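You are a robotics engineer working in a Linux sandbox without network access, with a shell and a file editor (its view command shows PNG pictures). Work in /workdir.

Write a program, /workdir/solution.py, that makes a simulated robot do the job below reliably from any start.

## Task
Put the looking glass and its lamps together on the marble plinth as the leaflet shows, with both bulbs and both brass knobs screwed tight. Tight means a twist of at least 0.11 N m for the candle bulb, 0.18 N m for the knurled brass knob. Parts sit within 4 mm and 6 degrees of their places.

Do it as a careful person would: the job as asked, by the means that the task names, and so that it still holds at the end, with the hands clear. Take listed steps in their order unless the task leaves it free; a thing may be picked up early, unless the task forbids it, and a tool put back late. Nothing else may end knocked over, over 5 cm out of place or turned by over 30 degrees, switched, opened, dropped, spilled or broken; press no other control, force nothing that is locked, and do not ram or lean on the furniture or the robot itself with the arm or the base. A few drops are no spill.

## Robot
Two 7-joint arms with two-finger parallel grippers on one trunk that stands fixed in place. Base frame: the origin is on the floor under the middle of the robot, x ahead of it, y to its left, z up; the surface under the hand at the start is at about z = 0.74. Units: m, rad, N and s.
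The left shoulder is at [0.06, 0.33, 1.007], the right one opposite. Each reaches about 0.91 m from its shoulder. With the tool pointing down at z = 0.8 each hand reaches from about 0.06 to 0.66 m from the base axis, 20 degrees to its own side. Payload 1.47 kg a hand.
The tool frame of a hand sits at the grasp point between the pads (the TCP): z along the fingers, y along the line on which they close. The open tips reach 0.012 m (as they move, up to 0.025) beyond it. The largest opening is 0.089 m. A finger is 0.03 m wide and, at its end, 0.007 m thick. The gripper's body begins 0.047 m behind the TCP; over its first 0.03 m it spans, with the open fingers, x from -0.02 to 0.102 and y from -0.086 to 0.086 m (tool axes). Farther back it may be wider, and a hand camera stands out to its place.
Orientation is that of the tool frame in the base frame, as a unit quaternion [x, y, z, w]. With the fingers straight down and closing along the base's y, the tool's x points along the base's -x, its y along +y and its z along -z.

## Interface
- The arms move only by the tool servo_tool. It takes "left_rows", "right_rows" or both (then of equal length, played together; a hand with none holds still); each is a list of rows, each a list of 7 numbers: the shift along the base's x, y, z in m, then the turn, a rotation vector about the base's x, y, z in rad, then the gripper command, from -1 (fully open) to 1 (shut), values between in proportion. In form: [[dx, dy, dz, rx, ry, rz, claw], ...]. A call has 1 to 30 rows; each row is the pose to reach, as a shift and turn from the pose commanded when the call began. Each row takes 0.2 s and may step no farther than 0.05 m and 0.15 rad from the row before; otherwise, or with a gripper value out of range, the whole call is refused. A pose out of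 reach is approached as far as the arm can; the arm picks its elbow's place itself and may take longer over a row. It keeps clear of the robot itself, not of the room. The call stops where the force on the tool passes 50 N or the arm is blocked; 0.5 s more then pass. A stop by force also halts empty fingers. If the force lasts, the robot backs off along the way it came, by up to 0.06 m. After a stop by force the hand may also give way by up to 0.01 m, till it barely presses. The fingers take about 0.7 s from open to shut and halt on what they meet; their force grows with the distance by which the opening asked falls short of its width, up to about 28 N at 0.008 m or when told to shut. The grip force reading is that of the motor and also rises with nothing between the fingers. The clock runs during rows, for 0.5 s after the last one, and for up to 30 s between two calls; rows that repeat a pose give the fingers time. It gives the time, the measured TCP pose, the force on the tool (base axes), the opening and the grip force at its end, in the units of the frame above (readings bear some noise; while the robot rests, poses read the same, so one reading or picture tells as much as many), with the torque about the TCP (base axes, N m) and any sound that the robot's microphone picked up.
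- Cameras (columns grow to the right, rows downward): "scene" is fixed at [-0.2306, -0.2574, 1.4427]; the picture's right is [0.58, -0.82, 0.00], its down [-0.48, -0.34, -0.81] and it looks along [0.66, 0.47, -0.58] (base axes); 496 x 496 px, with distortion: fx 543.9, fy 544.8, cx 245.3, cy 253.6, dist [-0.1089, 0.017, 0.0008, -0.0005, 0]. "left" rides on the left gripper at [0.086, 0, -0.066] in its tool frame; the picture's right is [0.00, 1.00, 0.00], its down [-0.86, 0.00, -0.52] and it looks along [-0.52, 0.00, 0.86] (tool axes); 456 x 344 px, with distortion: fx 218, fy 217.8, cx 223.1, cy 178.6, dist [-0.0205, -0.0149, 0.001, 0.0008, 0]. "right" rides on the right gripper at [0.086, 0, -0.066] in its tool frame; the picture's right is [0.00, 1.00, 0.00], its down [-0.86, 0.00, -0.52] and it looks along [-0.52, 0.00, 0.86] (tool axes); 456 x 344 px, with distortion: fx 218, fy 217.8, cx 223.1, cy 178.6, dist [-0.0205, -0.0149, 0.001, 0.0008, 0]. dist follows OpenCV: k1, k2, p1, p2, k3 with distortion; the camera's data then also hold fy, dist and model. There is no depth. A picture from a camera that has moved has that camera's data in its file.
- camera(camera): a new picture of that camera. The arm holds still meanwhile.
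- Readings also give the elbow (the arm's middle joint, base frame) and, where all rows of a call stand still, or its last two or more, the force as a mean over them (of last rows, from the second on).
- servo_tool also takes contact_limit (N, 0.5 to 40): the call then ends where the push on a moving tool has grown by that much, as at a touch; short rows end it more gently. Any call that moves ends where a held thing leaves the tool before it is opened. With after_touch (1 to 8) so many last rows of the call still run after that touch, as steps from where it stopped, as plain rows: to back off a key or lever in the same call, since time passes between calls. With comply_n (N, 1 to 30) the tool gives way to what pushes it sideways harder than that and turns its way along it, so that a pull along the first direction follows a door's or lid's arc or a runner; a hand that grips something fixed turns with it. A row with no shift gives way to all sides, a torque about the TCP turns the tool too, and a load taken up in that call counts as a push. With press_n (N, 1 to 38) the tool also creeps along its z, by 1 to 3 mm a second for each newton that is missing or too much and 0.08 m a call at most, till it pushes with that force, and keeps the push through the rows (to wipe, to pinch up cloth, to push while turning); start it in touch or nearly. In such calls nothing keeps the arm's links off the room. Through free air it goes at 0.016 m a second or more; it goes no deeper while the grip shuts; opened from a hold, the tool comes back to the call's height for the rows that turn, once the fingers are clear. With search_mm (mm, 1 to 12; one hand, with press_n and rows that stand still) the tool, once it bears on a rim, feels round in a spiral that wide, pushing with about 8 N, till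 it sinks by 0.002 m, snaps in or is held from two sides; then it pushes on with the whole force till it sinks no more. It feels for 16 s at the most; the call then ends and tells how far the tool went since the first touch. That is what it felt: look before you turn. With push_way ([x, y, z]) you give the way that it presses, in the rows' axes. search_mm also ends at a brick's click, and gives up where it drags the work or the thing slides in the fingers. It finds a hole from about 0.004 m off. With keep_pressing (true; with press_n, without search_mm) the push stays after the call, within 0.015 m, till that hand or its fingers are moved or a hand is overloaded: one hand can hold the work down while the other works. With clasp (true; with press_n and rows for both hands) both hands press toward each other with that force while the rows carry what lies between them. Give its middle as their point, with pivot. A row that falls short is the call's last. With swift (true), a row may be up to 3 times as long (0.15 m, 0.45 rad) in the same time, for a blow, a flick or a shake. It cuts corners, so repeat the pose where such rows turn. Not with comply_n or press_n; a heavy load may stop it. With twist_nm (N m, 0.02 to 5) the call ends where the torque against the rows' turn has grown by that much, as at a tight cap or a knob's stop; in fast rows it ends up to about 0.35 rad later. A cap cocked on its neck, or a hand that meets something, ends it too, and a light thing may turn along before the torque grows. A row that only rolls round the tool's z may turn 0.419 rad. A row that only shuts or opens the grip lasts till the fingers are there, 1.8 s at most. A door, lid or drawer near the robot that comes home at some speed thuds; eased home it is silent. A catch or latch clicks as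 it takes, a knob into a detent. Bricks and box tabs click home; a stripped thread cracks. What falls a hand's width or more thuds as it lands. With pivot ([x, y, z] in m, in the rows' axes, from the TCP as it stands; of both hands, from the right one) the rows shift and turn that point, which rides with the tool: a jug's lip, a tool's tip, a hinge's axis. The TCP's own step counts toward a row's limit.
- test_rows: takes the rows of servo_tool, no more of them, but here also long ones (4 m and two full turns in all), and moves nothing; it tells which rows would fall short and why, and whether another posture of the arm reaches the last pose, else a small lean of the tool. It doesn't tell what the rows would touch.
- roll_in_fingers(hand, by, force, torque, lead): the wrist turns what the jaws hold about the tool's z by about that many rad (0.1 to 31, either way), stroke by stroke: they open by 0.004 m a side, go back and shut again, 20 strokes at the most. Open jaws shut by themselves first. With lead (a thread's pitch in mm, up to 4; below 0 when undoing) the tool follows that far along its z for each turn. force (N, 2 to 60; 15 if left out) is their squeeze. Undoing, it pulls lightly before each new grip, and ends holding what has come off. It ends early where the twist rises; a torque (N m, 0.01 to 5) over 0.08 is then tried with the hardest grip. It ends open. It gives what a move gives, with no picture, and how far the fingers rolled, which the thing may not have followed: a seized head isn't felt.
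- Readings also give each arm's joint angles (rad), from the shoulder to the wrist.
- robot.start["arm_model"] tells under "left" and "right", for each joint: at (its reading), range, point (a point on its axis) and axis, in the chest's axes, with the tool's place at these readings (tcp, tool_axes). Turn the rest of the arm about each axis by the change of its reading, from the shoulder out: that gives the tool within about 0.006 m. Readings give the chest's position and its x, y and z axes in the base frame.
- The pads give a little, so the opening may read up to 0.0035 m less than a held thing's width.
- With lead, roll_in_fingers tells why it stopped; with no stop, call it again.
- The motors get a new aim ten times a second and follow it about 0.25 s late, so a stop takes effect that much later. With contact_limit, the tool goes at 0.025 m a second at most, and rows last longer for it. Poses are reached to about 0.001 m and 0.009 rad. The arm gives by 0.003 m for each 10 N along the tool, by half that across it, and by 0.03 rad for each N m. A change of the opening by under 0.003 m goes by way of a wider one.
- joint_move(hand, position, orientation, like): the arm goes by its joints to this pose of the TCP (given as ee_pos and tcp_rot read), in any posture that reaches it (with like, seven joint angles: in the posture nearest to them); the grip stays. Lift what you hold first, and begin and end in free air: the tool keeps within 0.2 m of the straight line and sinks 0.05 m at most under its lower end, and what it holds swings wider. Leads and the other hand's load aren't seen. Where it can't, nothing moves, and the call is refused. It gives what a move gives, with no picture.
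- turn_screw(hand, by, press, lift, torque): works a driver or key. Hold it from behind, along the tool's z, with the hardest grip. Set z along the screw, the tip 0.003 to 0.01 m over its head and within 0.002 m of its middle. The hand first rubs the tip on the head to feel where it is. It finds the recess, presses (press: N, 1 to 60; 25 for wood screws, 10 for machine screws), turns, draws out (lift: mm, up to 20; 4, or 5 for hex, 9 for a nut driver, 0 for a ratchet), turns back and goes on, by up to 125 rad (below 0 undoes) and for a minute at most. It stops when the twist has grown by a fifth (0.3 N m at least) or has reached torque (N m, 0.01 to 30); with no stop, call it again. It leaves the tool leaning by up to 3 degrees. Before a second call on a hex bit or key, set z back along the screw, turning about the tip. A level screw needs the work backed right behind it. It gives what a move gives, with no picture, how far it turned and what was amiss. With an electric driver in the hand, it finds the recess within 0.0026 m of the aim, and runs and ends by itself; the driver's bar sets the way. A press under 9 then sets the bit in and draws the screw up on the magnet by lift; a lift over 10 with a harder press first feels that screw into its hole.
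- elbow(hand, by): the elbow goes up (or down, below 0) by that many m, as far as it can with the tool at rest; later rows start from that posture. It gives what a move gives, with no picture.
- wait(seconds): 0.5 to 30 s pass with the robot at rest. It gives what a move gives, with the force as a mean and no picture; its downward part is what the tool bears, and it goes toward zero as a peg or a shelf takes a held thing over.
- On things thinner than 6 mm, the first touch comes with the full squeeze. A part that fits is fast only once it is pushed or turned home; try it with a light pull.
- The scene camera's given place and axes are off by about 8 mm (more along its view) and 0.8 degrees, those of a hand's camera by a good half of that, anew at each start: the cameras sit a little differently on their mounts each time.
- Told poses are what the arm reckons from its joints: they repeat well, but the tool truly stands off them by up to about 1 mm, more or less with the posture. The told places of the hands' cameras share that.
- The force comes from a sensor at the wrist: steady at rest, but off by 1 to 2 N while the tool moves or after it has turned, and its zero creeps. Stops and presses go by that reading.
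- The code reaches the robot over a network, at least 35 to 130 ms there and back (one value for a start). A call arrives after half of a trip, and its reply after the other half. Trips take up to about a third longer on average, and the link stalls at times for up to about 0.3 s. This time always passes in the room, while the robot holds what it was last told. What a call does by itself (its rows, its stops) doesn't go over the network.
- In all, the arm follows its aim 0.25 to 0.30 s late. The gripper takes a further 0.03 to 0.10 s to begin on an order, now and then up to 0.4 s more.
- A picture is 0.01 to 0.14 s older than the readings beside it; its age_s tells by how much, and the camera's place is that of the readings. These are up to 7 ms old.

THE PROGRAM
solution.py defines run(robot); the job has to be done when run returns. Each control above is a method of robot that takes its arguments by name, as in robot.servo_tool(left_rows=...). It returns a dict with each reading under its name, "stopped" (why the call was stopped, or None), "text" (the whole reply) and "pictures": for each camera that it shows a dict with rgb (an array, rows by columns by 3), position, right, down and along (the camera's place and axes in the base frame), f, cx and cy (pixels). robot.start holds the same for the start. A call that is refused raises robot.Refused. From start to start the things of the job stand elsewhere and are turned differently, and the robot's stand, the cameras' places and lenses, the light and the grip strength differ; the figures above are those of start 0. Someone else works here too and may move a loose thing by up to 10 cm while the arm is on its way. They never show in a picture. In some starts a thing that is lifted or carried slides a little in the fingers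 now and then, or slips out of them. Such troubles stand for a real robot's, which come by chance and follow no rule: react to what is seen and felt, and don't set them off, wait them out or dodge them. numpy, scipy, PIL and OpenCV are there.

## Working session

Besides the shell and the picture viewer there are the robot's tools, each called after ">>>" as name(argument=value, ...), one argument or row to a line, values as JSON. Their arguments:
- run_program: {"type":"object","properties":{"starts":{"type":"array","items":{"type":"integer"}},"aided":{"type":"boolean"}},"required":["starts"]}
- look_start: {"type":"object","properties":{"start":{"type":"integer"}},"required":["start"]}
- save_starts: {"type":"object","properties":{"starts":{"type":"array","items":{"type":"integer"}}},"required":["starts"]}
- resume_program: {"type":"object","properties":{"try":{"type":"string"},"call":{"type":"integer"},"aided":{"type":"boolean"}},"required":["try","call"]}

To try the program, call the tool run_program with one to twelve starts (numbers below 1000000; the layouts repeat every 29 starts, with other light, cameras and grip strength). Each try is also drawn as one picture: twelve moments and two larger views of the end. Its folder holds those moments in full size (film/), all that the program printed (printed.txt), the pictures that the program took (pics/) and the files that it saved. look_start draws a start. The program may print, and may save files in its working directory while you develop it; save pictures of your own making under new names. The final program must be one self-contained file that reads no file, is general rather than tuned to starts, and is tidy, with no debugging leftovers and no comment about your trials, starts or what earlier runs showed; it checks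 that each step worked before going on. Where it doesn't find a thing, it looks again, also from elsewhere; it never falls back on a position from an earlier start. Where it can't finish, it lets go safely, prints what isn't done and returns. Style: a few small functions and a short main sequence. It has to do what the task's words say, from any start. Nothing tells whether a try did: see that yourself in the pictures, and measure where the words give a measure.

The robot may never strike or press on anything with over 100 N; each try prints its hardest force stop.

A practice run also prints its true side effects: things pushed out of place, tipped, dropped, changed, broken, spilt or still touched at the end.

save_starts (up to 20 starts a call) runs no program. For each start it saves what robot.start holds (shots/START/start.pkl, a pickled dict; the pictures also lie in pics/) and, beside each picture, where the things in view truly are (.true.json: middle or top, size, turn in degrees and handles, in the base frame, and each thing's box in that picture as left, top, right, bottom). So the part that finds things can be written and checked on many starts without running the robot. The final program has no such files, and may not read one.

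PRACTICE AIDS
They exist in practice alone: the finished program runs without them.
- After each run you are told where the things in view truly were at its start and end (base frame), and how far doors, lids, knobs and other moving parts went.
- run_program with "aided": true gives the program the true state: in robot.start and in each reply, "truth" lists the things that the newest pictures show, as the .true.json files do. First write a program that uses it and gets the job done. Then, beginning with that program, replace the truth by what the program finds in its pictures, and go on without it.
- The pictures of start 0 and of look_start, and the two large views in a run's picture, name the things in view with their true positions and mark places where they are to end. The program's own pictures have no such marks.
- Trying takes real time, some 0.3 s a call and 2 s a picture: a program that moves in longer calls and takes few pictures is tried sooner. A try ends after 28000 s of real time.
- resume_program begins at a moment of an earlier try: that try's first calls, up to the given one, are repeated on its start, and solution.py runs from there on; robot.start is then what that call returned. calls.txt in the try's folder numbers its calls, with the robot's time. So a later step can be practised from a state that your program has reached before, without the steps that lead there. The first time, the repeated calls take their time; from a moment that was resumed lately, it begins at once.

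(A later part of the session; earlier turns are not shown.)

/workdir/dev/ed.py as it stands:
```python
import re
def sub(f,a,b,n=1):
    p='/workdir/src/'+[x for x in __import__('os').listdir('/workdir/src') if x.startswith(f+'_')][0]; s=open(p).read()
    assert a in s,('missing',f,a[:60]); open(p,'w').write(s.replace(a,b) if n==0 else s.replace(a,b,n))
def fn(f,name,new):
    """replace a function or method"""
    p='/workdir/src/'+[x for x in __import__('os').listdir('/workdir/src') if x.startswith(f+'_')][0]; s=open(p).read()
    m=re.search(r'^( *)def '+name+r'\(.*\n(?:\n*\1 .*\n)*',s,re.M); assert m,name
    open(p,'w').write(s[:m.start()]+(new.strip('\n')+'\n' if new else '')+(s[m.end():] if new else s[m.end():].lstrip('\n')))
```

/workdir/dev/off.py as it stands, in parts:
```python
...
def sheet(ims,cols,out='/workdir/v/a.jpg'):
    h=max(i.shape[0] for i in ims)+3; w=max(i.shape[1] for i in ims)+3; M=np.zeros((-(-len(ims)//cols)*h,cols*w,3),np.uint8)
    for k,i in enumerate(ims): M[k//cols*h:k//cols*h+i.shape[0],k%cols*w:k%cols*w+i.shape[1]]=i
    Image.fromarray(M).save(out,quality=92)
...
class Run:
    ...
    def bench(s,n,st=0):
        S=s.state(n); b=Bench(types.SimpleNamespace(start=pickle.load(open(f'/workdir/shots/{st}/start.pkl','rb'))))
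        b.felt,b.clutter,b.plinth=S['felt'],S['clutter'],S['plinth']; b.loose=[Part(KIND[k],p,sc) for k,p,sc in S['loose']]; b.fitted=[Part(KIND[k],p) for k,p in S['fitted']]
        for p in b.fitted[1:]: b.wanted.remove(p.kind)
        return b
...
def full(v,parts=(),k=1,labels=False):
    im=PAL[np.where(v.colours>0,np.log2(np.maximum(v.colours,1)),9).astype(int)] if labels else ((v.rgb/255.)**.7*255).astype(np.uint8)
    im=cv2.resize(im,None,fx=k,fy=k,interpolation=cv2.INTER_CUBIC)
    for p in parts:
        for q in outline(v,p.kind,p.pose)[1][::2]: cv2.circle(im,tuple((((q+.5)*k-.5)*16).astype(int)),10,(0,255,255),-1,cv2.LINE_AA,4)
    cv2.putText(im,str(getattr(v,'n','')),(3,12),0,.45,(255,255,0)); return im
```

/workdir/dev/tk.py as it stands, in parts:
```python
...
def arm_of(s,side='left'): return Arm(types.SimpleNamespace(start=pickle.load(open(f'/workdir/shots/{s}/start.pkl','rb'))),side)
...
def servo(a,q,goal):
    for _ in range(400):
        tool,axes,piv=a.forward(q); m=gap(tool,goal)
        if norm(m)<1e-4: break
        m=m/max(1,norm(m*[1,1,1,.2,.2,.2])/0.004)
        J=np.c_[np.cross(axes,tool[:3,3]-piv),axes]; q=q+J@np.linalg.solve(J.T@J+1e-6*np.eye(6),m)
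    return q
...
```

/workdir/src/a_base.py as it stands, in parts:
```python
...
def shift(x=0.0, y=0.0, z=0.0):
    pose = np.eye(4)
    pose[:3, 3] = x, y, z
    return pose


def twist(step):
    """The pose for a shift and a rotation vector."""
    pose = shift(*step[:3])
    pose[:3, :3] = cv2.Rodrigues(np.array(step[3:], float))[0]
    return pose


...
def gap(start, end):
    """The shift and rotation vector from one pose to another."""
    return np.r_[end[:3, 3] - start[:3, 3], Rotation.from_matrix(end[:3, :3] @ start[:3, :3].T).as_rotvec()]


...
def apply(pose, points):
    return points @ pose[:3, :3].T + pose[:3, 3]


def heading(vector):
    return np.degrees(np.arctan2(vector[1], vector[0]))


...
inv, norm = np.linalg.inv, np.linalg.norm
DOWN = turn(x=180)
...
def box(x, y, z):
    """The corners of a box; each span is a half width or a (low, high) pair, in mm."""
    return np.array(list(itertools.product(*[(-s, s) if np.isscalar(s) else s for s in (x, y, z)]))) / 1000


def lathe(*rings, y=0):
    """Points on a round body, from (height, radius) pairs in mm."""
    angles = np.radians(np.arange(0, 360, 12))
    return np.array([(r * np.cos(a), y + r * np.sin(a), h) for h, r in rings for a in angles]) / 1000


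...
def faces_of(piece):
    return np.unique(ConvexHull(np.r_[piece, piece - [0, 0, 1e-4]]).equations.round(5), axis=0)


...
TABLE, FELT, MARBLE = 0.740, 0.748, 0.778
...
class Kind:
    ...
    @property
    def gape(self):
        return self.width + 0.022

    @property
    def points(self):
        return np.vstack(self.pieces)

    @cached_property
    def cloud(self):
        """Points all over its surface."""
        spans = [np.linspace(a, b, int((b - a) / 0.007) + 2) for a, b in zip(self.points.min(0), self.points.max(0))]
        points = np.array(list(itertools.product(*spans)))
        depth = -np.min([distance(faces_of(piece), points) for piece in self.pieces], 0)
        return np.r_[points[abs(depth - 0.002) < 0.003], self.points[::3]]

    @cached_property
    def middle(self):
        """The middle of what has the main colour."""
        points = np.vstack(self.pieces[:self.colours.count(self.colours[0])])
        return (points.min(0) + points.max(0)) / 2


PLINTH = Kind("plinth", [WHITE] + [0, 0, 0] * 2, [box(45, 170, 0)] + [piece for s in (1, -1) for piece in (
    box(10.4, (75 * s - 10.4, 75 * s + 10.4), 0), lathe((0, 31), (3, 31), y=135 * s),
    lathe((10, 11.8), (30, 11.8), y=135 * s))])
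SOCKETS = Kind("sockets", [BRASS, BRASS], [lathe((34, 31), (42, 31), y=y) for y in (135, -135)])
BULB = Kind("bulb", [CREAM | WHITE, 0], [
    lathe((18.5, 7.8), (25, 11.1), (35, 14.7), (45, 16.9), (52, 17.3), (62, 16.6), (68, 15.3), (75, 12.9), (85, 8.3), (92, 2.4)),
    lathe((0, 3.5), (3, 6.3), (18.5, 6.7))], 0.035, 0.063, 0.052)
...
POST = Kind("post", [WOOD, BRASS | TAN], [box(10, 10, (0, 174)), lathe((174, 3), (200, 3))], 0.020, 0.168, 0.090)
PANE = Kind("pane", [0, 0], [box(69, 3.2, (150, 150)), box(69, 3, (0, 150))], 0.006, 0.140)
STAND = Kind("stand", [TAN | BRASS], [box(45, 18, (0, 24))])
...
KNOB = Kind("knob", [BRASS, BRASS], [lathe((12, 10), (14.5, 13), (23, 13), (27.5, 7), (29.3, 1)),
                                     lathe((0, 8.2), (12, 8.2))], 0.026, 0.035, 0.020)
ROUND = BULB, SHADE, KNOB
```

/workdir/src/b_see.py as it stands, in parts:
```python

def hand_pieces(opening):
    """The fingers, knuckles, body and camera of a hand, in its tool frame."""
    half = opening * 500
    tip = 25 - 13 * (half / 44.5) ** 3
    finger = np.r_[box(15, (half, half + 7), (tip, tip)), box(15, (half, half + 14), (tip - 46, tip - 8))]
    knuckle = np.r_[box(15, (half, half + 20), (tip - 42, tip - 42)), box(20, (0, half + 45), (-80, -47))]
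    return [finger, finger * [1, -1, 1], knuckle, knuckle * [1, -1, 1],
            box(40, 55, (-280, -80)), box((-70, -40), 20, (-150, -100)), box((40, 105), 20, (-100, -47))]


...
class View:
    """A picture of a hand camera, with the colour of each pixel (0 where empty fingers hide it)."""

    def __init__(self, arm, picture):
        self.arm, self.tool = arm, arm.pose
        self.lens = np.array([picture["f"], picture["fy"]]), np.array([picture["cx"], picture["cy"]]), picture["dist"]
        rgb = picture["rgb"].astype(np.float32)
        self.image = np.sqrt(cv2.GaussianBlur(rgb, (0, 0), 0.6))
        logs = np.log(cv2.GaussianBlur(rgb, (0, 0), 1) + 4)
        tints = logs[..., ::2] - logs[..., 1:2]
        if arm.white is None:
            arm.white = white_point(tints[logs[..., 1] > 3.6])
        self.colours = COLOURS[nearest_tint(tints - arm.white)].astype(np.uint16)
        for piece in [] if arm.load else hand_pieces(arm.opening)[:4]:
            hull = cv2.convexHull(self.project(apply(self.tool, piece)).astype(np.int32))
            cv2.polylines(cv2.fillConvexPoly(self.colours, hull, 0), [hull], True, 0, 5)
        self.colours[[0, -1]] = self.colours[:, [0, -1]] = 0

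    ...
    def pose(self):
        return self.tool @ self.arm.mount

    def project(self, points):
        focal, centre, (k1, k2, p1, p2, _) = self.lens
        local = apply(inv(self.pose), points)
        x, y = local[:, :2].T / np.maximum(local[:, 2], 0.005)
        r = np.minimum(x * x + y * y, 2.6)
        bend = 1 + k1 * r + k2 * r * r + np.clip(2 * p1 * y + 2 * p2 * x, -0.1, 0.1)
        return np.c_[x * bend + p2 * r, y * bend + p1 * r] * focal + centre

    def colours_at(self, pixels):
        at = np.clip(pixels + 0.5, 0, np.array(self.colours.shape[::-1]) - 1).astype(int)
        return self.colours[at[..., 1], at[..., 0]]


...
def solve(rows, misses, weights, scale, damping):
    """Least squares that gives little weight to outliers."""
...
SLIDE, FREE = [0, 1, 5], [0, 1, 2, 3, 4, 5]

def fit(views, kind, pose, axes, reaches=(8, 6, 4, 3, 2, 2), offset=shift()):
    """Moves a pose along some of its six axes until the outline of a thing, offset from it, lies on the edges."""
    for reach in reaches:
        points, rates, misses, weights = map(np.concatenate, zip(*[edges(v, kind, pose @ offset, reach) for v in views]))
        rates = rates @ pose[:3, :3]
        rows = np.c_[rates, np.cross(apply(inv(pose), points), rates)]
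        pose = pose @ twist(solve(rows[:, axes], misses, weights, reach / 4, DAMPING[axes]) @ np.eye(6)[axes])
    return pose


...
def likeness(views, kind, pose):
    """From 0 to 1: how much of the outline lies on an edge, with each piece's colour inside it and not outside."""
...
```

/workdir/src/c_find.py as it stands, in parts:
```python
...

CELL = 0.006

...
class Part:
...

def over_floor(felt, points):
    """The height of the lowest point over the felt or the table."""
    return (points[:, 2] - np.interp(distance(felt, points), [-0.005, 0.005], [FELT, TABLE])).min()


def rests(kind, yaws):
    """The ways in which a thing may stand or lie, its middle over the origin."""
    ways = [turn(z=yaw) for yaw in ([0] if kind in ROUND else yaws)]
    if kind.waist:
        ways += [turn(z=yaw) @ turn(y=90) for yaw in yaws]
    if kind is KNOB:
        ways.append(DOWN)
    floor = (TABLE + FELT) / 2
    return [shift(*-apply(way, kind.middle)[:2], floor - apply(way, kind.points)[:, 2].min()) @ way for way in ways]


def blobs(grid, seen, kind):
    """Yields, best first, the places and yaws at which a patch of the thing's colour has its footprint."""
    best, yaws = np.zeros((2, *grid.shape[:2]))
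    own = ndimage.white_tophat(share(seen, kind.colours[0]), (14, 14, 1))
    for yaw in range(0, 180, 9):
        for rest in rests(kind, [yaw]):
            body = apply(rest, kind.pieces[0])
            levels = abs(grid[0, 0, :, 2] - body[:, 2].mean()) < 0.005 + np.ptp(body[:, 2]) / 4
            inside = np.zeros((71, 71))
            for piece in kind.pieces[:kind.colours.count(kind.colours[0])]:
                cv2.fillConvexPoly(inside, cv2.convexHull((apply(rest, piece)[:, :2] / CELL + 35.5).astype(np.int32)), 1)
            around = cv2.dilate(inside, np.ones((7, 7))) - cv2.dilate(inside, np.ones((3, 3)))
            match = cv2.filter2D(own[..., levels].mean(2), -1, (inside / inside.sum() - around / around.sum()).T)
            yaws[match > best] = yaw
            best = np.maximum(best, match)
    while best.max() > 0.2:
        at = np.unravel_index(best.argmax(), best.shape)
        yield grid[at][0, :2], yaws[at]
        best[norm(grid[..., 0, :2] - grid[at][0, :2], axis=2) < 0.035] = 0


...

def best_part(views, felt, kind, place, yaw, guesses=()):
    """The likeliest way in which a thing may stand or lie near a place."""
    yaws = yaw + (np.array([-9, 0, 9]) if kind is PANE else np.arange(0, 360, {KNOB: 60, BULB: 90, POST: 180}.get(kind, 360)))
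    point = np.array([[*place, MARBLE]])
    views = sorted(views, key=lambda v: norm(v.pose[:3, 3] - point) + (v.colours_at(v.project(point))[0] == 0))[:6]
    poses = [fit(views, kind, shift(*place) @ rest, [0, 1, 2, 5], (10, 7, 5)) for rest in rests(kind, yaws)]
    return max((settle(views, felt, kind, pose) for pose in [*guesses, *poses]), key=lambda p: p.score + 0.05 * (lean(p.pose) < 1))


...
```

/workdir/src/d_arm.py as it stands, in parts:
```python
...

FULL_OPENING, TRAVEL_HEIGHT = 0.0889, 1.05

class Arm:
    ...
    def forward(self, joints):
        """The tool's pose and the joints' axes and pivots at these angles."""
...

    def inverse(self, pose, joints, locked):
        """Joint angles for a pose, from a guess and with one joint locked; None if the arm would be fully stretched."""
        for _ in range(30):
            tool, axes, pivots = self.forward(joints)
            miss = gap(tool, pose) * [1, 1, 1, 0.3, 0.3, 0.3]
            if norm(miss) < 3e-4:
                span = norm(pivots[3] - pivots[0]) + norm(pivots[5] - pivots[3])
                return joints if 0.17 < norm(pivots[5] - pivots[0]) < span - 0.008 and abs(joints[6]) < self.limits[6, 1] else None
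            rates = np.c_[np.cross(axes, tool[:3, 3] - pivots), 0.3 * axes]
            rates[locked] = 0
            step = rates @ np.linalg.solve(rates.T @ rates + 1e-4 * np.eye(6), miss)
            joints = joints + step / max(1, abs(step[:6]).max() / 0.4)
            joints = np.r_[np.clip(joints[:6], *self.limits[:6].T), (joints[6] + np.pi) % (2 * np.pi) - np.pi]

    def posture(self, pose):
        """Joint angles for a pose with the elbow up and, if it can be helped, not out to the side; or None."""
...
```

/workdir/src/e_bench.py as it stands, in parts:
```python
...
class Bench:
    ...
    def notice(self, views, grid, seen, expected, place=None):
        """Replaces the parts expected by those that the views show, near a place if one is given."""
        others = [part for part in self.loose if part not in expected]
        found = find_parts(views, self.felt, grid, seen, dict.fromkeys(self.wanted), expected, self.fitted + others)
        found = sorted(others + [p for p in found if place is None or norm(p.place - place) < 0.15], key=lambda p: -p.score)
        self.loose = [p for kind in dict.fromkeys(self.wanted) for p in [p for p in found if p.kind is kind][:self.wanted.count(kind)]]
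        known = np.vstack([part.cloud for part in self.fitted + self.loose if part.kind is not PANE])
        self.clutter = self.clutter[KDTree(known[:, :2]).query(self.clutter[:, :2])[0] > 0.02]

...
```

```bash
cd /workdir
grep -B3 -A1 "not where" runs/022_start*/log.txt | cut -c1-190; grep -A3 -m2 "MOVE rail" runs/022_start10/log.txt | cut -c1-190;  grep -m3 "row's line" <(awk '$1>180' runs/022_start10/raw.txt) | cut -c1-140; cd dev; python - <<'E'
from off import *
R=Run(22,1); Q=Run(22,10)
b=R.bench(81,1)
print([(i,l['tag']) for i,l in enumerate(Q.L) if 'approach' in l['tag']])
i=[i for i,l in enumerate(Q.L) if 'approach' in l['tag']][4]
sheet([full(R[j],[p for p in b.loose if p.kind is POST]) for j in (80,81,82)]+[full(Q[j]) for j in (i-2,i-1,i)],3)
E
```

```text
runs/022_start1/log.txt-[674|c328|v80]   found 0.72 post@[0.4261 0.4669 0.7584] lean 90.0 ERR [ 1.1 -1.1  0.4] true tilt 90 yaw -89.9/-90.0
runs/022_start1/log.txt-[674|c328|v80]   found 0.41 post@[0.4257 0.395  0.7601] lean 90.2 ERR [ 0.7 -3.   2.1] true tilt 90 yaw -90.4/-90.0
runs/022_start1/log.txt-[674|c328|v80]   plan left pick yaw 0 tilt 15 c 0.6 -> [0.35  0.33  0.748] lean 0 
runs/022_start1/log.txt:[701|c338|v82] TROUBLE the post is not where it was seen
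runs/022_start1/log.txt:Trying again: the post is not where it was seen.
runs/022_start1/log.txt-[722|c353|v86]   found 0.74 post@[0.426  0.467  0.7587] lean 90.1 ERR [ 1.  -1.   0.7] true tilt 90 yaw -91.4/-90.0
[364|c176|v46] == MOVE rail None real 479 cpu 42
[383|c191|v50]   found 0.74 rail@[0.3934 0.2651 0.756 ] lean 0.0 ERR [0.4 0.1 0. ] true tilt 0 yaw 90.4/90.0
[383|c191|v50]   plan left pick yaw 90 tilt 0 c 18.5 -> [0.3   0.18  0.748] lean 0 
[407|c199|v51] TROUBLE the hand met something on its way to the rail
199 servo_tool left 406.8 [0.3938, 0.2646, 0.8014] F [-0.8, 1.0, 1.7] M [0.0, -0.01, 0.04] w 0.046 0.1 q [-0.023, -0.101, 0.223, 2.709, 0.04
222 servo_tool left 449.8 [0.3943, 0.265, 0.8014] F [-0.5, 0.8, 3.2] M [0.04, -0.02, 0.02] w 0.046 0.1 q [0.009, -0.099, 0.188, 2.707, 0.037
245 servo_tool left 494.3 [0.3935, 0.2651, 0.8015] F [-0.5, -0.2, 1.2] M [-0.03, -0.04, -0.03] w 0.0455 0.0 q [-0.023, -0.103, 0.222, 2.709,
[(32, 'take/approach'), (33, 'take/approach'), (40, 'take/approach'), (41, 'take/approach'), (50, 'take/approach'), (55, 'take/approach'), (60, 'take/approach'), (65, 'take/approach'), (70, 'take/approach'), (75, 'take/approach'), (80, 'take/approach'), (85, 'take/approach')]
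```

View /workdir/v/a.jpg

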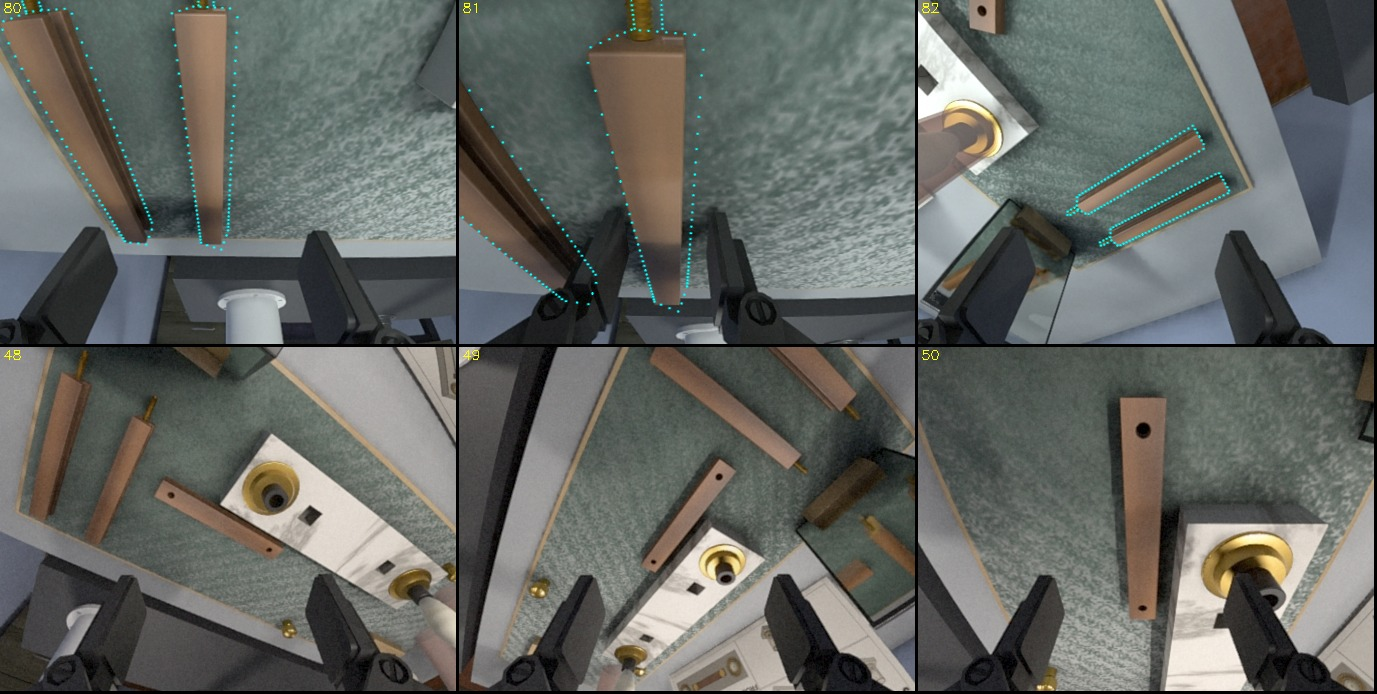

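```bash
cd /workdir/dev && python - <<'E'
from ed import *
fn('d','inverse','''
    def inverse(self, pose, joints, tuck=None):
        """Joint angles for a pose, from a guess, with the elbow up or the upper arm leaning right by `tuck`; or None."""
        for _ in range(30):
            tool, axes, pivots = self.forward(joints)
            swing, spare = np.eye(7)[2], -joints[2]
            if tuck is not None:
                swing[:3] = joints[1] * np.cos(joints[0]), np.sin(joints[0]), 0
                spare = tuck - joints[1] * np.sin(joints[0])
            miss = np.r_[gap(tool, pose) * [1, 1, 1, 0.3, 0.3, 0.3], spare]
            if norm(miss) < 3e-4:
                span = norm(pivots[3] - pivots[0]) + norm(pivots[5] - pivots[3])
                return joints if 0.17 < norm(pivots[5] - pivots[0]) < span - 0.008 else None
            rates = np.c_[np.cross(axes, tool[:3, 3] - pivots), 0.3 * axes, swing]
            step = rates @ np.linalg.solve(rates.T @ rates + 1e-4 * np.eye(7), miss)
            joints = joints + step / max(1, abs(step[:6]).max() / 0.4)
            joints = np.r_[np.clip(joints[:6], *self.limits[:6].T), (joints[6] + np.pi) % (2 * np.pi) - np.pi]
''')
fn('d','posture','''
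    def posture(self, pose):
        """Joint angles for a pose, or None. Unless it is well forward, the left elbow keeps away from the wall's rail."""
        wrist = apply(pose, np.array([0, 0, -0.25])) - self.shoulder
        guess = np.array([-np.radians(heading(wrist)), 0, 0, 1.9, 0, 1.2, 0])
        guess[6] = gap(self.forward(guess)[0], pose)[5]
        joints = self.inverse(pose, guess) if norm(wrist) < 0.73 else None
        if joints is None or self.side == "right":
            return joints
        ahead, inward = joints[1] * np.cos(joints[0]), joints[1] * np.sin(joints[0])
        tuck = np.clip(0.6 - 1.5 * ahead, inward, max(inward, 0.3))
        swing = np.arctan2(tuck, ahead)
        return self.inverse(pose, np.r_[swing, np.hypot(tuck, ahead), joints[0] - swing, joints[3:]], tuck)
''')
E
cat > tk2.py <<'E'
from tk import *
a=arm_of(1)
def clear(q,x0=0.085,y0=0.448):
    _,ax,pv=a.forward(q); s=np.sign(a.axes[3]@np.cross([0,0,1],a.pivots[5]-a.pivots[0])); u=pv[5]-pv[3]; u/=norm(u)
    C=[pv[3]+s*ax[3]*0.065,pv[3]+s*ax[3]*0.055+u*0.08]
    return min(np.hypot(max(c[0]-x0,0),max(y0-c[1],0))-0.05 for c in C)
if __name__=='__main__':
  print('hits',[round(clear(np.array(q),-0.015),3) for q in ([0.028,-0.639,-0.019,2.288,-0.01,1.492,0],[0.122,-0.297,-0.353,2.002,-0.222,1.524,2.2],[0.159,-0.3,-0.394,2.016,-0.218,1.508,2.3])])
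  print(apply(inv(a.home),a.pivots[4:]))
  for y in (0.6,0.5,0.4,0.3,0.2,0.1,0,-0.1,-0.2):
    row=[]
    for x in (0.22,0.3,0.38,0.46,0.54,0.62):
        top=shift(x,y,1.1)@DOWN; q=a.posture(top)
        if q is None or a.posture(shift(x,y,.78)@DOWN) is None: row.append(' '*29); continue
        Q=[q]
        for z in np.arange(1.075,0.77,-0.025): Q.append(servo(a,Q[-1],shift(x,y,z)@DOWN))
        row.append(f'{q[0]:4.1f} {q[1]:3.1f} {q[2]:4.1f} {q[4]:4.1f} c{min(map(clear,Q))*1000:3.0f} v{abs(np.diff(Q,axis=0)).max()/.2:3.1f} ')
    print(f'{y:4}','|'.join(row))
E
python tk2.py
```

```text
hits [np.float64(-0.002), np.float64(-0.009), np.float64(-0.012)]
[[ 0.068  0.033 -0.247]
 [ 0.068  0.033 -0.247]
 [ 0.    -0.    -0.15 ]]
 0.6  2.1 0.5 -3.1  0.0 c-26 v0.5 |                             | 1.5 0.3 -2.3  0.2 c-50 v0.7 | 0.8 0.4 -1.7  0.4 c 83 v0.4 | 0.4 0.7 -1.4  0.6 c112 v0.5 |                             
 0.5                              | 2.5 0.6 -3.1  0.0 c-10 v0.6 | 2.3 0.4 -2.9  0.1 c-27 v0.5 | 1.6 0.3 -2.1  0.3 c-50 v0.9 | 0.8 0.4 -1.4  0.4 c 90 v0.4 |-0.1 0.5 -0.3  0.2 c 68 v0.6 
 0.4                              |                             | 2.5 0.5 -2.9  0.1 c  2 v0.5 | 2.1 0.3 -2.4  0.2 c-15 v0.8 | 1.2 0.3 -1.6  0.3 c 82 v0.4 | 0.3 0.4 -0.5  0.2 c 76 v0.5 
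 0.3                              |                             | 2.6 0.6 -2.7  0.2 c 25 v0.6 | 2.3 0.4 -2.4  0.3 c 11 v1.0 | 1.5 0.3 -1.6  0.3 c 88 v0.4 | 0.3 0.3 -0.4  0.1 c 87 v0.5 
 0.2                              | 2.8 0.8 -2.6  0.4 c 98 v0.8 | 2.6 0.6 -2.5  0.3 c 37 v1.9 | 2.3 0.4 -2.2  0.3 c 63 v1.8 | 1.5 0.3 -1.4  0.3 c 99 v0.4 | 0.2 0.4  0.0  0.0 c110 v0.5 
 0.1  2.8 1.0 -2.5  0.6 c110 v0.6 | 2.7 0.8 -2.4  0.5 c113 v0.8 | 2.6 0.5 -2.2  0.4 c112 v1.0 | 2.1 0.3 -1.8  0.3 c110 v0.5 | 1.2 0.3 -1.0  0.3 c119 v0.5 | 0.4 0.6  0.0  0.0 c157 v0.7 
   0  2.8 0.9 -2.3  0.7 c127 v0.5 | 2.7 0.6 -2.1  0.5 c128 v0.5 | 2.3 0.4 -1.8  0.4 c127 v0.4 | 1.6 0.3 -1.1  0.3 c127 v0.4 | 0.6 0.4  0.0  0.0 c157 v0.6 |                             
-0.1  2.6 0.6 -1.9  0.6 c146 v0.4 | 2.3 0.4 -1.6  0.4 c146 v0.4 | 1.6 0.3 -0.8  0.2 c148 v0.5 | 0.8 0.4  0.0  0.0 c182 v0.6 |                             |                             
-0.2  1.5 0.3 -0.3  0.1 c181 v0.5 | 1.1 0.4  0.0  0.0 c202 v0.6 | 1.0 0.7  0.0  0.0 c231 v1.0 |                             |                             |                             
```

```bash
cd /workdir/dev && python - <<'E'
from ed import *
fn('d','inverse','''
    def inverse(self, pose, joints, locked):
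        """Joint angles for a pose, from a guess and with one joint locked; None if the arm would be fully stretched."""
        for _ in range(30):
            tool, axes, pivots = self.forward(joints)
            miss = gap(tool, pose) * [1, 1, 1, 0.3, 0.3, 0.3]
            if norm(miss) < 3e-4:
                span = norm(pivots[3] - pivots[0]) + norm(pivots[5] - pivots[3])
                return joints if 0.17 < norm(pivots[5] - pivots[0]) < span - 0.008 else None
            rates = np.c_[np.cross(axes, tool[:3, 3] - pivots), 0.3 * axes]
            rates[locked] = 0
            step = rates @ np.linalg.solve(rates.T @ rates + 1e-4 * np.eye(6), miss)
            joints = joints + step / max(1, abs(step[:6]).max() / 0.4)
            joints = np.r_[np.clip(joints[:6], *self.limits[:6].T), (joints[6] + np.pi) % (2 * np.pi) - np.pi]
''')
fn('d','posture','''
    def posture(self, pose):
        """Joint angles for a pose, or None. The elbow is up, and swung inward to keep it off what hangs on the wall."""
        wrist = apply(pose, WRIST) - self.shoulder
        guess = np.array([-np.radians(heading(wrist)), 0, 0, 1.9, 0, 1.2, 0])
        guess[6] = gap(self.forward(guess)[0], pose)[5]
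        joints = self.inverse(pose, guess, 2) if norm(wrist) < 0.73 else None
        if joints is None or self.side == "right":
            return joints
        swing = max(joints[0], 0) if joints[1] > 0 else np.clip(2 * joints[1], np.clip(joints[0] - 0.8, -0.9, 0), 0)
        tucked = self.inverse(pose, np.r_[swing, joints[1], joints[0] - swing, joints[3:]], 0)
        return joints if joints[1] > 0.3 and (tucked is None or abs(tucked[2]) > 1.2) else tucked
''')
sub('d','FULL_OPENING, TRAVEL_HEIGHT = 0.0889, 1.05','FULL_OPENING, TRAVEL_HEIGHT, WRIST = 0.0889, 1.05, np.array([0, 0, -0.25])')
E
cat > tk2.py <<'E'
from tk import *
a=arm_of(1)
def clear1(q,x0,y0):
    _,ax,pv=a.forward(q); s=np.sign(a.axes[3]@np.cross([0,0,1],a.pivots[5]-a.pivots[0])); u=pv[5]-pv[3]; u/=norm(u)
    C=[pv[3]+s*ax[3]*0.065,pv[3]+s*ax[3]*0.055+u*0.08]
    return min(np.hypot(max(c[0]-x0,0),max(y0-c[1],0))-0.05 for c in C)
clear=lambda q:min(clear1(q,-0.015,0.448),clear1(q,0.085,0.498))
if __name__=='__main__':
  P=[]
  for y in (0.64,0.57,0.5,0.4,0.3,0.2,0.1,0,-0.1):
    row=[]
    for x in (0.22,0.3,0.38,0.46,0.54,0.62):
        top=shift(x,y,1.1)@DOWN; q=a.posture(top)
        if q is None or a.posture(shift(x,y,.78)@DOWN) is None: row.append(' '*29); continue
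        Q=[q];P.append(q)
        for z in np.arange(1.075,0.77,-0.025): Q.append(servo(a,Q[-1],shift(x,y,z)@DOWN))
        row.append(f'{q[0]:4.1f} {q[1]:4.1f} {q[2]:4.1f} c{min(map(clear,Q))*1000:3.0f}/{min(clear1(q,0.035,.448) for q in Q)*1000:3.0f} v{abs(np.diff(Q,axis=0)).max()/.2:3.1f} ')
    print(f'{y:4}','|'.join(row))
  W=sorted((min(clear(p+(q-p)*t) for t in np.linspace(0,1,9)),i,j) for i,p in enumerate(P) for j,q in enumerate(P[:i]))
  for w,i,j in W[:3]+W[100:101]: print(w,P[i][:3],P[j][:3])
E
python tk2.py
```

```text
0.64 -0.9 -0.4 -0.2 c -2/-32 v0.5 |-0.6 -0.3 -0.3 c-10/-27 v0.4 |-0.2 -0.1 -0.5 c -4/-12 v0.4 | 0.0  0.1 -0.7 c 35/ 18 v0.4 | 0.0  0.5 -0.9 c 81/102 v0.5 |                             
0.57 -0.9 -0.6 -0.1 c 19/ -8 v0.6 |-0.9 -0.5  0.1 c 10/-11 v0.5 |-0.5 -0.3 -0.1 c 15/ -6 v0.4 |-0.1 -0.0 -0.5 c 22/ -7 v0.4 | 0.0  0.3 -0.6 c 52/ 60 v0.5 | 0.0  0.7 -0.9 c125/156 v0.8 
 0.5                              |-0.9 -0.6  0.2 c 40/ 20 v0.6 |-0.8 -0.4  0.2 c 24/  4 v0.4 |-0.3 -0.1 -0.1 c 25/ -0 v0.4 | 0.0  0.1 -0.4 c 45/ 42 v0.4 | 0.0  0.5 -0.5 c 98/120 v0.6 
 0.4                              |-0.9 -0.8  0.4 c 92/ 78 v0.8 |-0.9 -0.6  0.5 c 59/ 31 v0.7 |-0.5 -0.2  0.3 c 40/ 19 v0.4 | 0.0  0.0 -0.1 c 49/ 37 v0.4 | 0.0  0.3 -0.2 c 92/110 v0.5 
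 0.3                              |                             |-0.7 -0.6  0.5 c 88/ 59 v0.8 |-0.5 -0.3  0.5 c 57/ 39 v0.5 | 0.1  0.0  0.0 c 62/ 51 v0.4 | 0.1  0.3  0.0 c107/123 v0.5 
 0.2                              |-0.3 -0.8  0.5 c 84/ 84 v0.8 |-0.4 -0.6  0.6 c 79/ 69 v1.2 |-0.4 -0.2  0.6 c 68/ 45 v0.5 | 0.3  0.1  0.0 c 87/ 82 v0.4 | 0.2  0.4  0.0 c142/154 v0.5 
 0.1  0.0 -0.9  0.6 c 40/ 40 v0.7 |-0.0 -0.6  0.6 c 44/ 44 v1.0 |-0.2 -0.4  0.6 c 61/ 53 v0.8 |-0.1 -0.1  0.6 c 91/ 69 v0.4 | 0.4  0.2  0.0 c134/132 v0.5 | 0.4  0.6  0.0 c191/199 v0.7 
   0  0.0 -0.6  0.8 c 59/ 59 v1.4 | 0.0 -0.3  0.8 c 69/ 58 v0.8 |-0.0 -0.1  0.8 c110/ 84 v0.4 | 0.7  0.2  0.0 c147/136 v0.4 | 0.6  0.4  0.0 c196/194 v0.6 |                             
-0.1  0.0 -0.2  1.1 c122/ 97 v0.5 | 1.1  0.1  0.0 c154/133 v0.4 | 0.9  0.2  0.0 c186/169 v0.5 | 0.8  0.4  0.0 c225/214 v0.6 |                             |                             
-0.021078226236578405 [ 0.    0.49 -0.87] [-0.858 -0.438 -0.179]
-0.020550184488921278 [ 0.     0.71  -0.895] [-0.858 -0.438 -0.179]
-0.017239325340308427 [ 0.     0.71  -0.895] [-0.9   -0.633 -0.054]
0.005084516387497316 [0.228 0.387 0.   ] [-0.569 -0.299 -0.283]
```

```bash
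cd /workdir/dev && cp -r ../src ../dev/src_022 && python - <<'E'
from ed import *
# ---- a
sub('a','75 * s - 10.4, 75 * s + 10.4','74 * s - 10.4, 74 * s + 10.4'); sub('a','y=135 * s','y=134 * s',0); sub('a','(135, -135)','(134, -134)')
sub('a','return self.width + 0.022','return self.width + 0.018')
sub('a','''    @cached_property
    def cloud(self):''','''    @cached_property
    def faces(self):
        return [faces_of(piece) for piece in self.pieces]

    def distance(self, points):
        return np.min([distance(faces, points) for faces in self.faces], 0)

    @cached_property
    def cloud(self):''')
sub('a','''        depth = -np.min([distance(faces_of(piece), points) for piece in self.pieces], 0)
        return np.r_[points[abs(depth - 0.002) < 0.003], self.points[::3]]''','''        return np.r_[points[abs(self.distance(points) + 0.002) < 0.003], self.points[::3]]''')
sub('a','''def hand_pieces(opening):''','''@cache
def hand(opening):''')
sub('a','''    return [finger, finger * [1, -1, 1], knuckle, knuckle * [1, -1, 1],
            box(40, 55, (-280, -80)), box((-70, -40), 20, (-150, -100)), box((40, 105), 20, (-100, -47))]''','''    return Kind("hand", [], [finger, finger * [1, -1, 1], knuckle, knuckle * [1, -1, 1], box(40, 55, (-280, -80)),
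                             box((-70, -40), 20, (-150, -100)), box((40, 105), 20, (-100, -47))])''')
# ---- b
sub('b','(0 where empty fingers hide it)','(0 where the fingers hide it)')
sub('b','[] if arm.load else hand_pieces(arm.opening)[:4]','hand(arm.opening).pieces[:4]')
sub('b',', offset=shift()):','):'); sub('b','the outline of a thing, offset from it, lies',"a thing's outline lies"); sub('b','pose @ offset','pose')
# ---- c
fn('c','votes','''
def floor_under(steps, points):
    """The height of the table, or of the steps on it (the marble and the felt: side faces and rise), under points."""
    return TABLE + sum(rise * np.clip(0.5 - 100 * distance(faces, points), 0, 1) for faces, rise in steps)


def over_floor(steps, points):
    return (points[:, 2] - floor_under(steps, points)).min()


def votes(views, steps, low, high):
    """A grid of cells over the table between two corners, and the colour that each view shows at each."""
    grid = np.moveaxis(np.mgrid[low[0]:high[0]:CELL, low[1]:high[1]:CELL, 0.009:0.27:0.008], 0, -1)
    grid[..., 2] += floor_under(steps, grid[:, :, :1])
    return grid, np.array([v.colours_at(v.project(grid.reshape(-1, 3))).reshape(grid.shape[:3]) for v in views])
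''')
sub('c','''def over_floor(felt, points):
    """The height of the lowest point over the felt or the table."""
    return (points[:, 2] - np.interp(distance(felt, points), [-0.005, 0.005], [FELT, TABLE])).min()


''','')
sub('c','''    floor = (TABLE + FELT) / 2
    return [shift(*-apply(way, kind.middle)[:2], floor - apply''','''    return [shift(*-apply(way, kind.middle)[:2], -apply''')
sub('c','def blobs(grid, seen, kind):','def blobs(grid, seen, kind, vacant=1):')
sub('c','(14, 14, 1))\n','(14, 14, 1)) * vacant\n')
sub('c','levels = abs(grid[0, 0, :, 2] - body[:, 2].mean())','levels = abs(LEVELS - body[:, 2].mean())')
sub('c','CELL = 0.006','CELL, LEVELS = 0.006, np.arange(0.009, 0.27, 0.008)')
sub('c','grid = np.moveaxis(np.mgrid[low[0]:high[0]:CELL, low[1]:high[1]:CELL, 0.009:0.27:0.008], 0, -1)','grid = np.stack(np.meshgrid(*[np.arange(a, b, CELL) for a, b in zip(low, high)], LEVELS, indexing="ij"), -1)')
sub('a','lathe((34, 31), (42, 31), y=y)','lathe((38, 31), (46, 31), y=y)')
fn('c','settle','''
def settle(views, steps, kind, pose):
    """Fits a part both freely and flat on the floor; flat wins unless it looks clearly less like the views."""
    def rated(pose):
        return Part(kind, pose, likeness(views, kind, pose) / (1 + (over_floor(steps, apply(pose, kind.points)) / 0.012) ** 2))
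    free = rated(fit(views, kind, pose, FREE, (6, 4, 3, 2)))
    middle, up = apply(free.pose, kind.middle), abs(free.pose[2, :3]).argmax()
    if up != 2 and kind in (BULB, KNOB):
        return free
    flat = twist([0, 0, 0, *Rotation.align_vectors([0, 0, free.pose[2, up]], free.pose[:3, up])[0].as_rotvec()]) @ free.pose
    floor = min((TABLE, FELT, MARBLE), key=lambda z: abs(floor_under(steps, middle) - z))
    flat = shift(*(middle - apply(flat, kind.middle))[:2], floor - apply(flat, kind.points)[:, 2].min()) @ flat
    flat = rated(fit(views, kind, flat, [(up + 1) % 3, (up + 2) % 3, up + 3], (5, 3, 2, 2)))
    return flat if flat.score > 0.85 * free.score else free
''')
sub('c','def best_part(views, felt,','def best_part(views, steps,'); sub('c','settle(views, felt, kind, pose) for pose in [*','settle(views, steps, kind, pose) for pose in [*')
sub('c','shift(*place) @ rest, [0','shift(*place, floor_under(steps, point[0])) @ rest, [0')
fn('c','find_parts','''
def find_parts(views, steps, grid, seen, kinds, expected, fixed):
    """The parts of these kinds that the views show on a grid, likeliest first and each clear of all others."""
    parts, found = [settle(views, steps, part.kind, part.pose) for part in expected], []
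    taken = KDTree(np.vstack([part.cloud[part.cloud[:, 2] > (MARBLE if part.kind is PLINTH else 0), :2] for part in fixed]))
    vacant = taken.query(grid[:, :, :1, :2], distance_upper_bound=CELL)[0] > CELL
    for kind in kinds:
        seeds = itertools.islice(blobs(grid, seen, STAND if kind is PANE else kind, vacant), 8)
        parts += [best_part(views, steps, kind, *seed) for seed in seeds]
    for part in sorted(parts, key=lambda p: -p.score * (2 if p.kind is POST else 1)):
        if part.score > 0.3 and all(p.kind.distance(apply(inv(p.pose) @ part.pose, part.kind.middle)) > 0.006 for p in fixed + found):
            found.append(part)
    return found
''')
E
python -c "import scipy;print(scipy.__version__)"; grep -n "felt\|hand_pieces\|hand_faces" ../src/*.py | cut -c1-150
```

```text
1.16.1
../src/b_see.py:3:def hand_pieces(opening):
../src/b_see.py:28:    """A camera's colour cast: roughly from the felt, then from felt, table and marble together."""
../src/b_see.py:49:        for piece in [] if arm.load else hand_pieces(arm.opening)[:4]:
../src/c_find.py:34:def find_felt(grid, seen):
../src/c_find.py:35:    """The side faces of the felt board."""
../src/c_find.py:43:def over_floor(felt, points):
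../src/c_find.py:44:    """The height of the lowest point over the felt or the table."""
../src/c_find.py:45:    return (points[:, 2] - np.interp(distance(felt, points), [-0.005, 0.005], [FELT, TABLE])).min()
../src/c_find.py:80:def settle(views, felt, kind, pose):
../src/c_find.py:83:    height = over_floor(felt, pose[None, :3, 3])
../src/c_find.py:87:    return Part(kind, pose, likeness(views, kind, pose) / (1 + (over_floor(felt, apply(pose, kind.points)) / 0.012) ** 2))
../src/c_find.py:90:def best_part(views, felt, kind, place, yaw, guesses=()):
../src/c_find.py:96:    return max((settle(views, felt, kind, pose) for pose in [*guesses, *poses]), key=lambda p: p.score + 0.05 * (lean(p.pose) < 1)
../src/c_find.py:99:def find_parts(views, felt, grid, seen, kinds, expected, fixed):
../src/c_find.py:101:    parts, found = [settle(views, felt, part.kind, part.pose) for part in expected], []
../src/c_find.py:104:        parts += [best_part(views, felt, kind, *seed) for seed in seeds]
../src/e_bench.py:12:    """What is known of the table: the parts still loose, those fitted, the felt, and other things as `clutter`."""
../src/e_bench.py:18:        self.plinth = self.felt = self.clutter = None
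../src/e_bench.py:81:        if self.felt is None:
../src/e_bench.py:82:            self.felt = find_felt(grid, seen)
../src/e_bench.py:98:        found = find_parts(views, self.felt, grid, seen, dict.fromkeys(self.wanted), expected, self.fitted + others)
../src/e_bench.py:126:            return min(distance(faces, local).min(initial=0.06) for faces in hand_faces(opening))
../src/e_bench.py:130:        """Places on the felt with room around them and away from the plinth, each with a cost."""
../src/e_bench.py:134:        places = places[(distance(self.felt, places) < -0.042) & (from_plinth > 0.135) & (0.28 < reach) & (reach < 0.66)]
../src/e_bench.py:149:def hand_faces(opening):
../src/e_bench.py:150:    return [faces_of(piece) for piece in hand_pieces(opening)]
../src/e_bench.py:155:def grasps(felt, part):
../src/e_bench.py:168:                lift = max(0, 0.003 - over_floor(felt, apply(tool, np.vstack(hand_pieces(kind.width)))))
../src/e_bench.py:174:    hand = np.vstack(hand_pieces(kind.gape)[2:])
../src/e_bench.py:195:    for pose, grasp in grasps(bench.felt, part):
../src/f_task.py:11:        part.pose = best_part(views, bench.felt, kind, part.place, heading(part.pose[:, 0]), [part.pose]).pose
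../src/f_task.py:16:        ways = [(norm(gap(grasp, tool) * [25, 25, 25, 1, 1, 1]), pose, tool) for pose, tool in grasps(bench.felt, part)]
../src/f_task.py:183:        return min((bench.crowding(tool, part.kind.gape, solids) for _, tool in grasps(bench.felt, part)), default=0)Traceback (most recent call last):
  File "<stdin>", line 17, in <module>
  File "/workdir/dev/ed.py", line 4, in sub
    assert a in s,('missing',f,a[:60]); open(p,'w').write(s.replace(a,b) if n==0 else s.replace(a,b,n))
           ^^^^^^
AssertionError: ('missing', 'a', 'def hand_pieces(opening):')
```

```bash
cd /workdir/dev && python - <<'E'
from ed import *
sub('b','''def hand_pieces(opening):''','''@cache
def hand(opening):''')
sub('b','''    return [finger, finger * [1, -1, 1], knuckle, knuckle * [1, -1, 1],
            box(40, 55, (-280, -80)), box((-70, -40), 20, (-150, -100)), box((40, 105), 20, (-100, -47))]''','''    return Kind("hand", [], [finger, finger * [1, -1, 1], knuckle, knuckle * [1, -1, 1], box(40, 55, (-280, -80)),
                             box((-70, -40), 20, (-150, -100)), box((40, 105), 20, (-100, -47))])''')
# ---- b
sub('b','(0 where empty fingers hide it)','(0 where the fingers hide it)')
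sub('b','[] if arm.load else hand_pieces(arm.opening)[:4]','hand(arm.opening).pieces[:4]')
sub('b',', offset=shift()):','):'); sub('b','the outline of a thing, offset from it, lies',"a thing's outline lies"); sub('b','pose @ offset','pose')
# ---- c
fn('c','over_floor','')
fn('c','votes','''
def floor_under(steps, points):
    """The height under points of the table and the steps on it: the felt and the marble, as (side faces, rise)."""
    return TABLE + sum(rise * np.clip(0.5 - 100 * distance(faces, points), 0, 1) for faces, rise in steps)


def over_floor(steps, points):
    return (points[:, 2] - floor_under(steps, points)).min()


def votes(views, steps, low, high):
    """A grid of cells over the table between two corners, and the colour that each view shows at each."""
    grid = np.stack(np.meshgrid(*[np.arange(a, b, CELL) for a, b in zip(low, high)], LEVELS, indexing="ij"), -1)
    grid[..., 2] += floor_under(steps, grid[:, :, :1])
    return grid, np.array([v.colours_at(v.project(grid.reshape(-1, 3))).reshape(grid.shape[:3]) for v in views])
''')
sub('c','''    floor = (TABLE + FELT) / 2
    return [shift(*-apply(way, kind.middle)[:2], floor - apply''','''    return [shift(*-apply(way, kind.middle)[:2], -apply''')
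sub('c','def blobs(grid, seen, kind):','def blobs(grid, seen, kind, vacant=1):')
sub('c','(14, 14, 1))\n','(14, 14, 1)) * vacant\n')
sub('c','levels = abs(grid[0, 0, :, 2] - body[:, 2].mean())','levels = abs(LEVELS - body[:, 2].mean())')
sub('c','CELL = 0.006','CELL, LEVELS = 0.006, np.arange(0.008, 0.27, 0.008)')
sub('a','lathe((34, 31), (42, 31), y=y)','lathe((38, 31), (46, 31), y=y)')
fn('c','settle','''
def settle(views, steps, kind, pose):
    """Fits a part both freely and flat on the floor; flat wins unless it looks clearly less like the views."""
    def rated(pose):
        return Part(kind, pose, likeness(views, kind, pose) / (1 + (over_floor(steps, apply(pose, kind.points)) / 0.012) ** 2))
    free = rated(fit(views, kind, pose, FREE, (6, 4, 3, 2)))
    middle, up = apply(free.pose, kind.middle), abs(free.pose[2, :3]).argmax()
    if up != 2 and kind in ROUND:
        return free
    flat = twist([0, 0, 0, *Rotation.align_vectors([0, 0, free.pose[2, up]], free.pose[:3, up])[0].as_rotvec()]) @ free.pose
    floor = min((TABLE, FELT, MARBLE), key=lambda z: abs(floor_under(steps, middle) - z))
    flat = shift(*(middle - apply(flat, kind.middle))[:2], floor - apply(flat, kind.points)[:, 2].min()) @ flat
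    flat = rated(fit(views, kind, flat, [(up + 1) % 3, (up + 2) % 3, up + 3], (5, 3, 2, 2)))
    return flat if flat.score > 0.8 * free.score else free
''')
sub('c','def best_part(views, felt,','def best_part(views, steps,'); sub('c','settle(views, felt, kind, pose) for pose in [*','settle(views, steps, kind, pose) for pose in [*')
sub('c','shift(*place) @ rest, [0','shift(*place, floor_under(steps, point[0])) @ rest, [0')
fn('c','find_parts','''
def find_parts(views, steps, grid, seen, kinds, expected, fixed):
    """The parts of these kinds that the views show on a grid, likeliest first and each clear of all others."""
    parts, found = [settle(views, steps, part.kind, part.pose) for part in expected], []
    taken = KDTree(np.vstack([part.cloud[part.cloud[:, 2] > (MARBLE + 0.002) * (part.kind is PLINTH), :2] for part in fixed]))
    vacant = taken.query(grid[:, :, :1, :2], distance_upper_bound=CELL)[0] > CELL
    for kind in kinds:
        seeds = itertools.islice(blobs(grid, seen, STAND if kind is PANE else kind, vacant), 8)
        parts += [best_part(views, steps, kind, *seed) for seed in seeds]
    for part in sorted(parts, key=lambda p: -p.score * (2 if p.kind is POST else 1)):
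        if part.score > 0.3 and all(p.kind.distance(apply(inv(p.pose) @ part.pose, part.kind.middle)) > 0.006 for p in fixed + found):
            found.append(part)
    return found
''')
E
sed -n 1,20p ../src/c_find.py >/dev/null; grep -n "SOCKETS" ../src/*.py | cut -c1-160
```

```text
../src/a_base.py:134:SOCKETS = Kind("sockets", [BRASS, BRASS], [lathe((38, 31), (46, 31), y=y) for y in (134, -134)])
../src/e_bench.py:56:            for place, yaw in itertools.islice(blobs(*votes(views, *TABLE_CORNERS), SOCKETS), 2):
```

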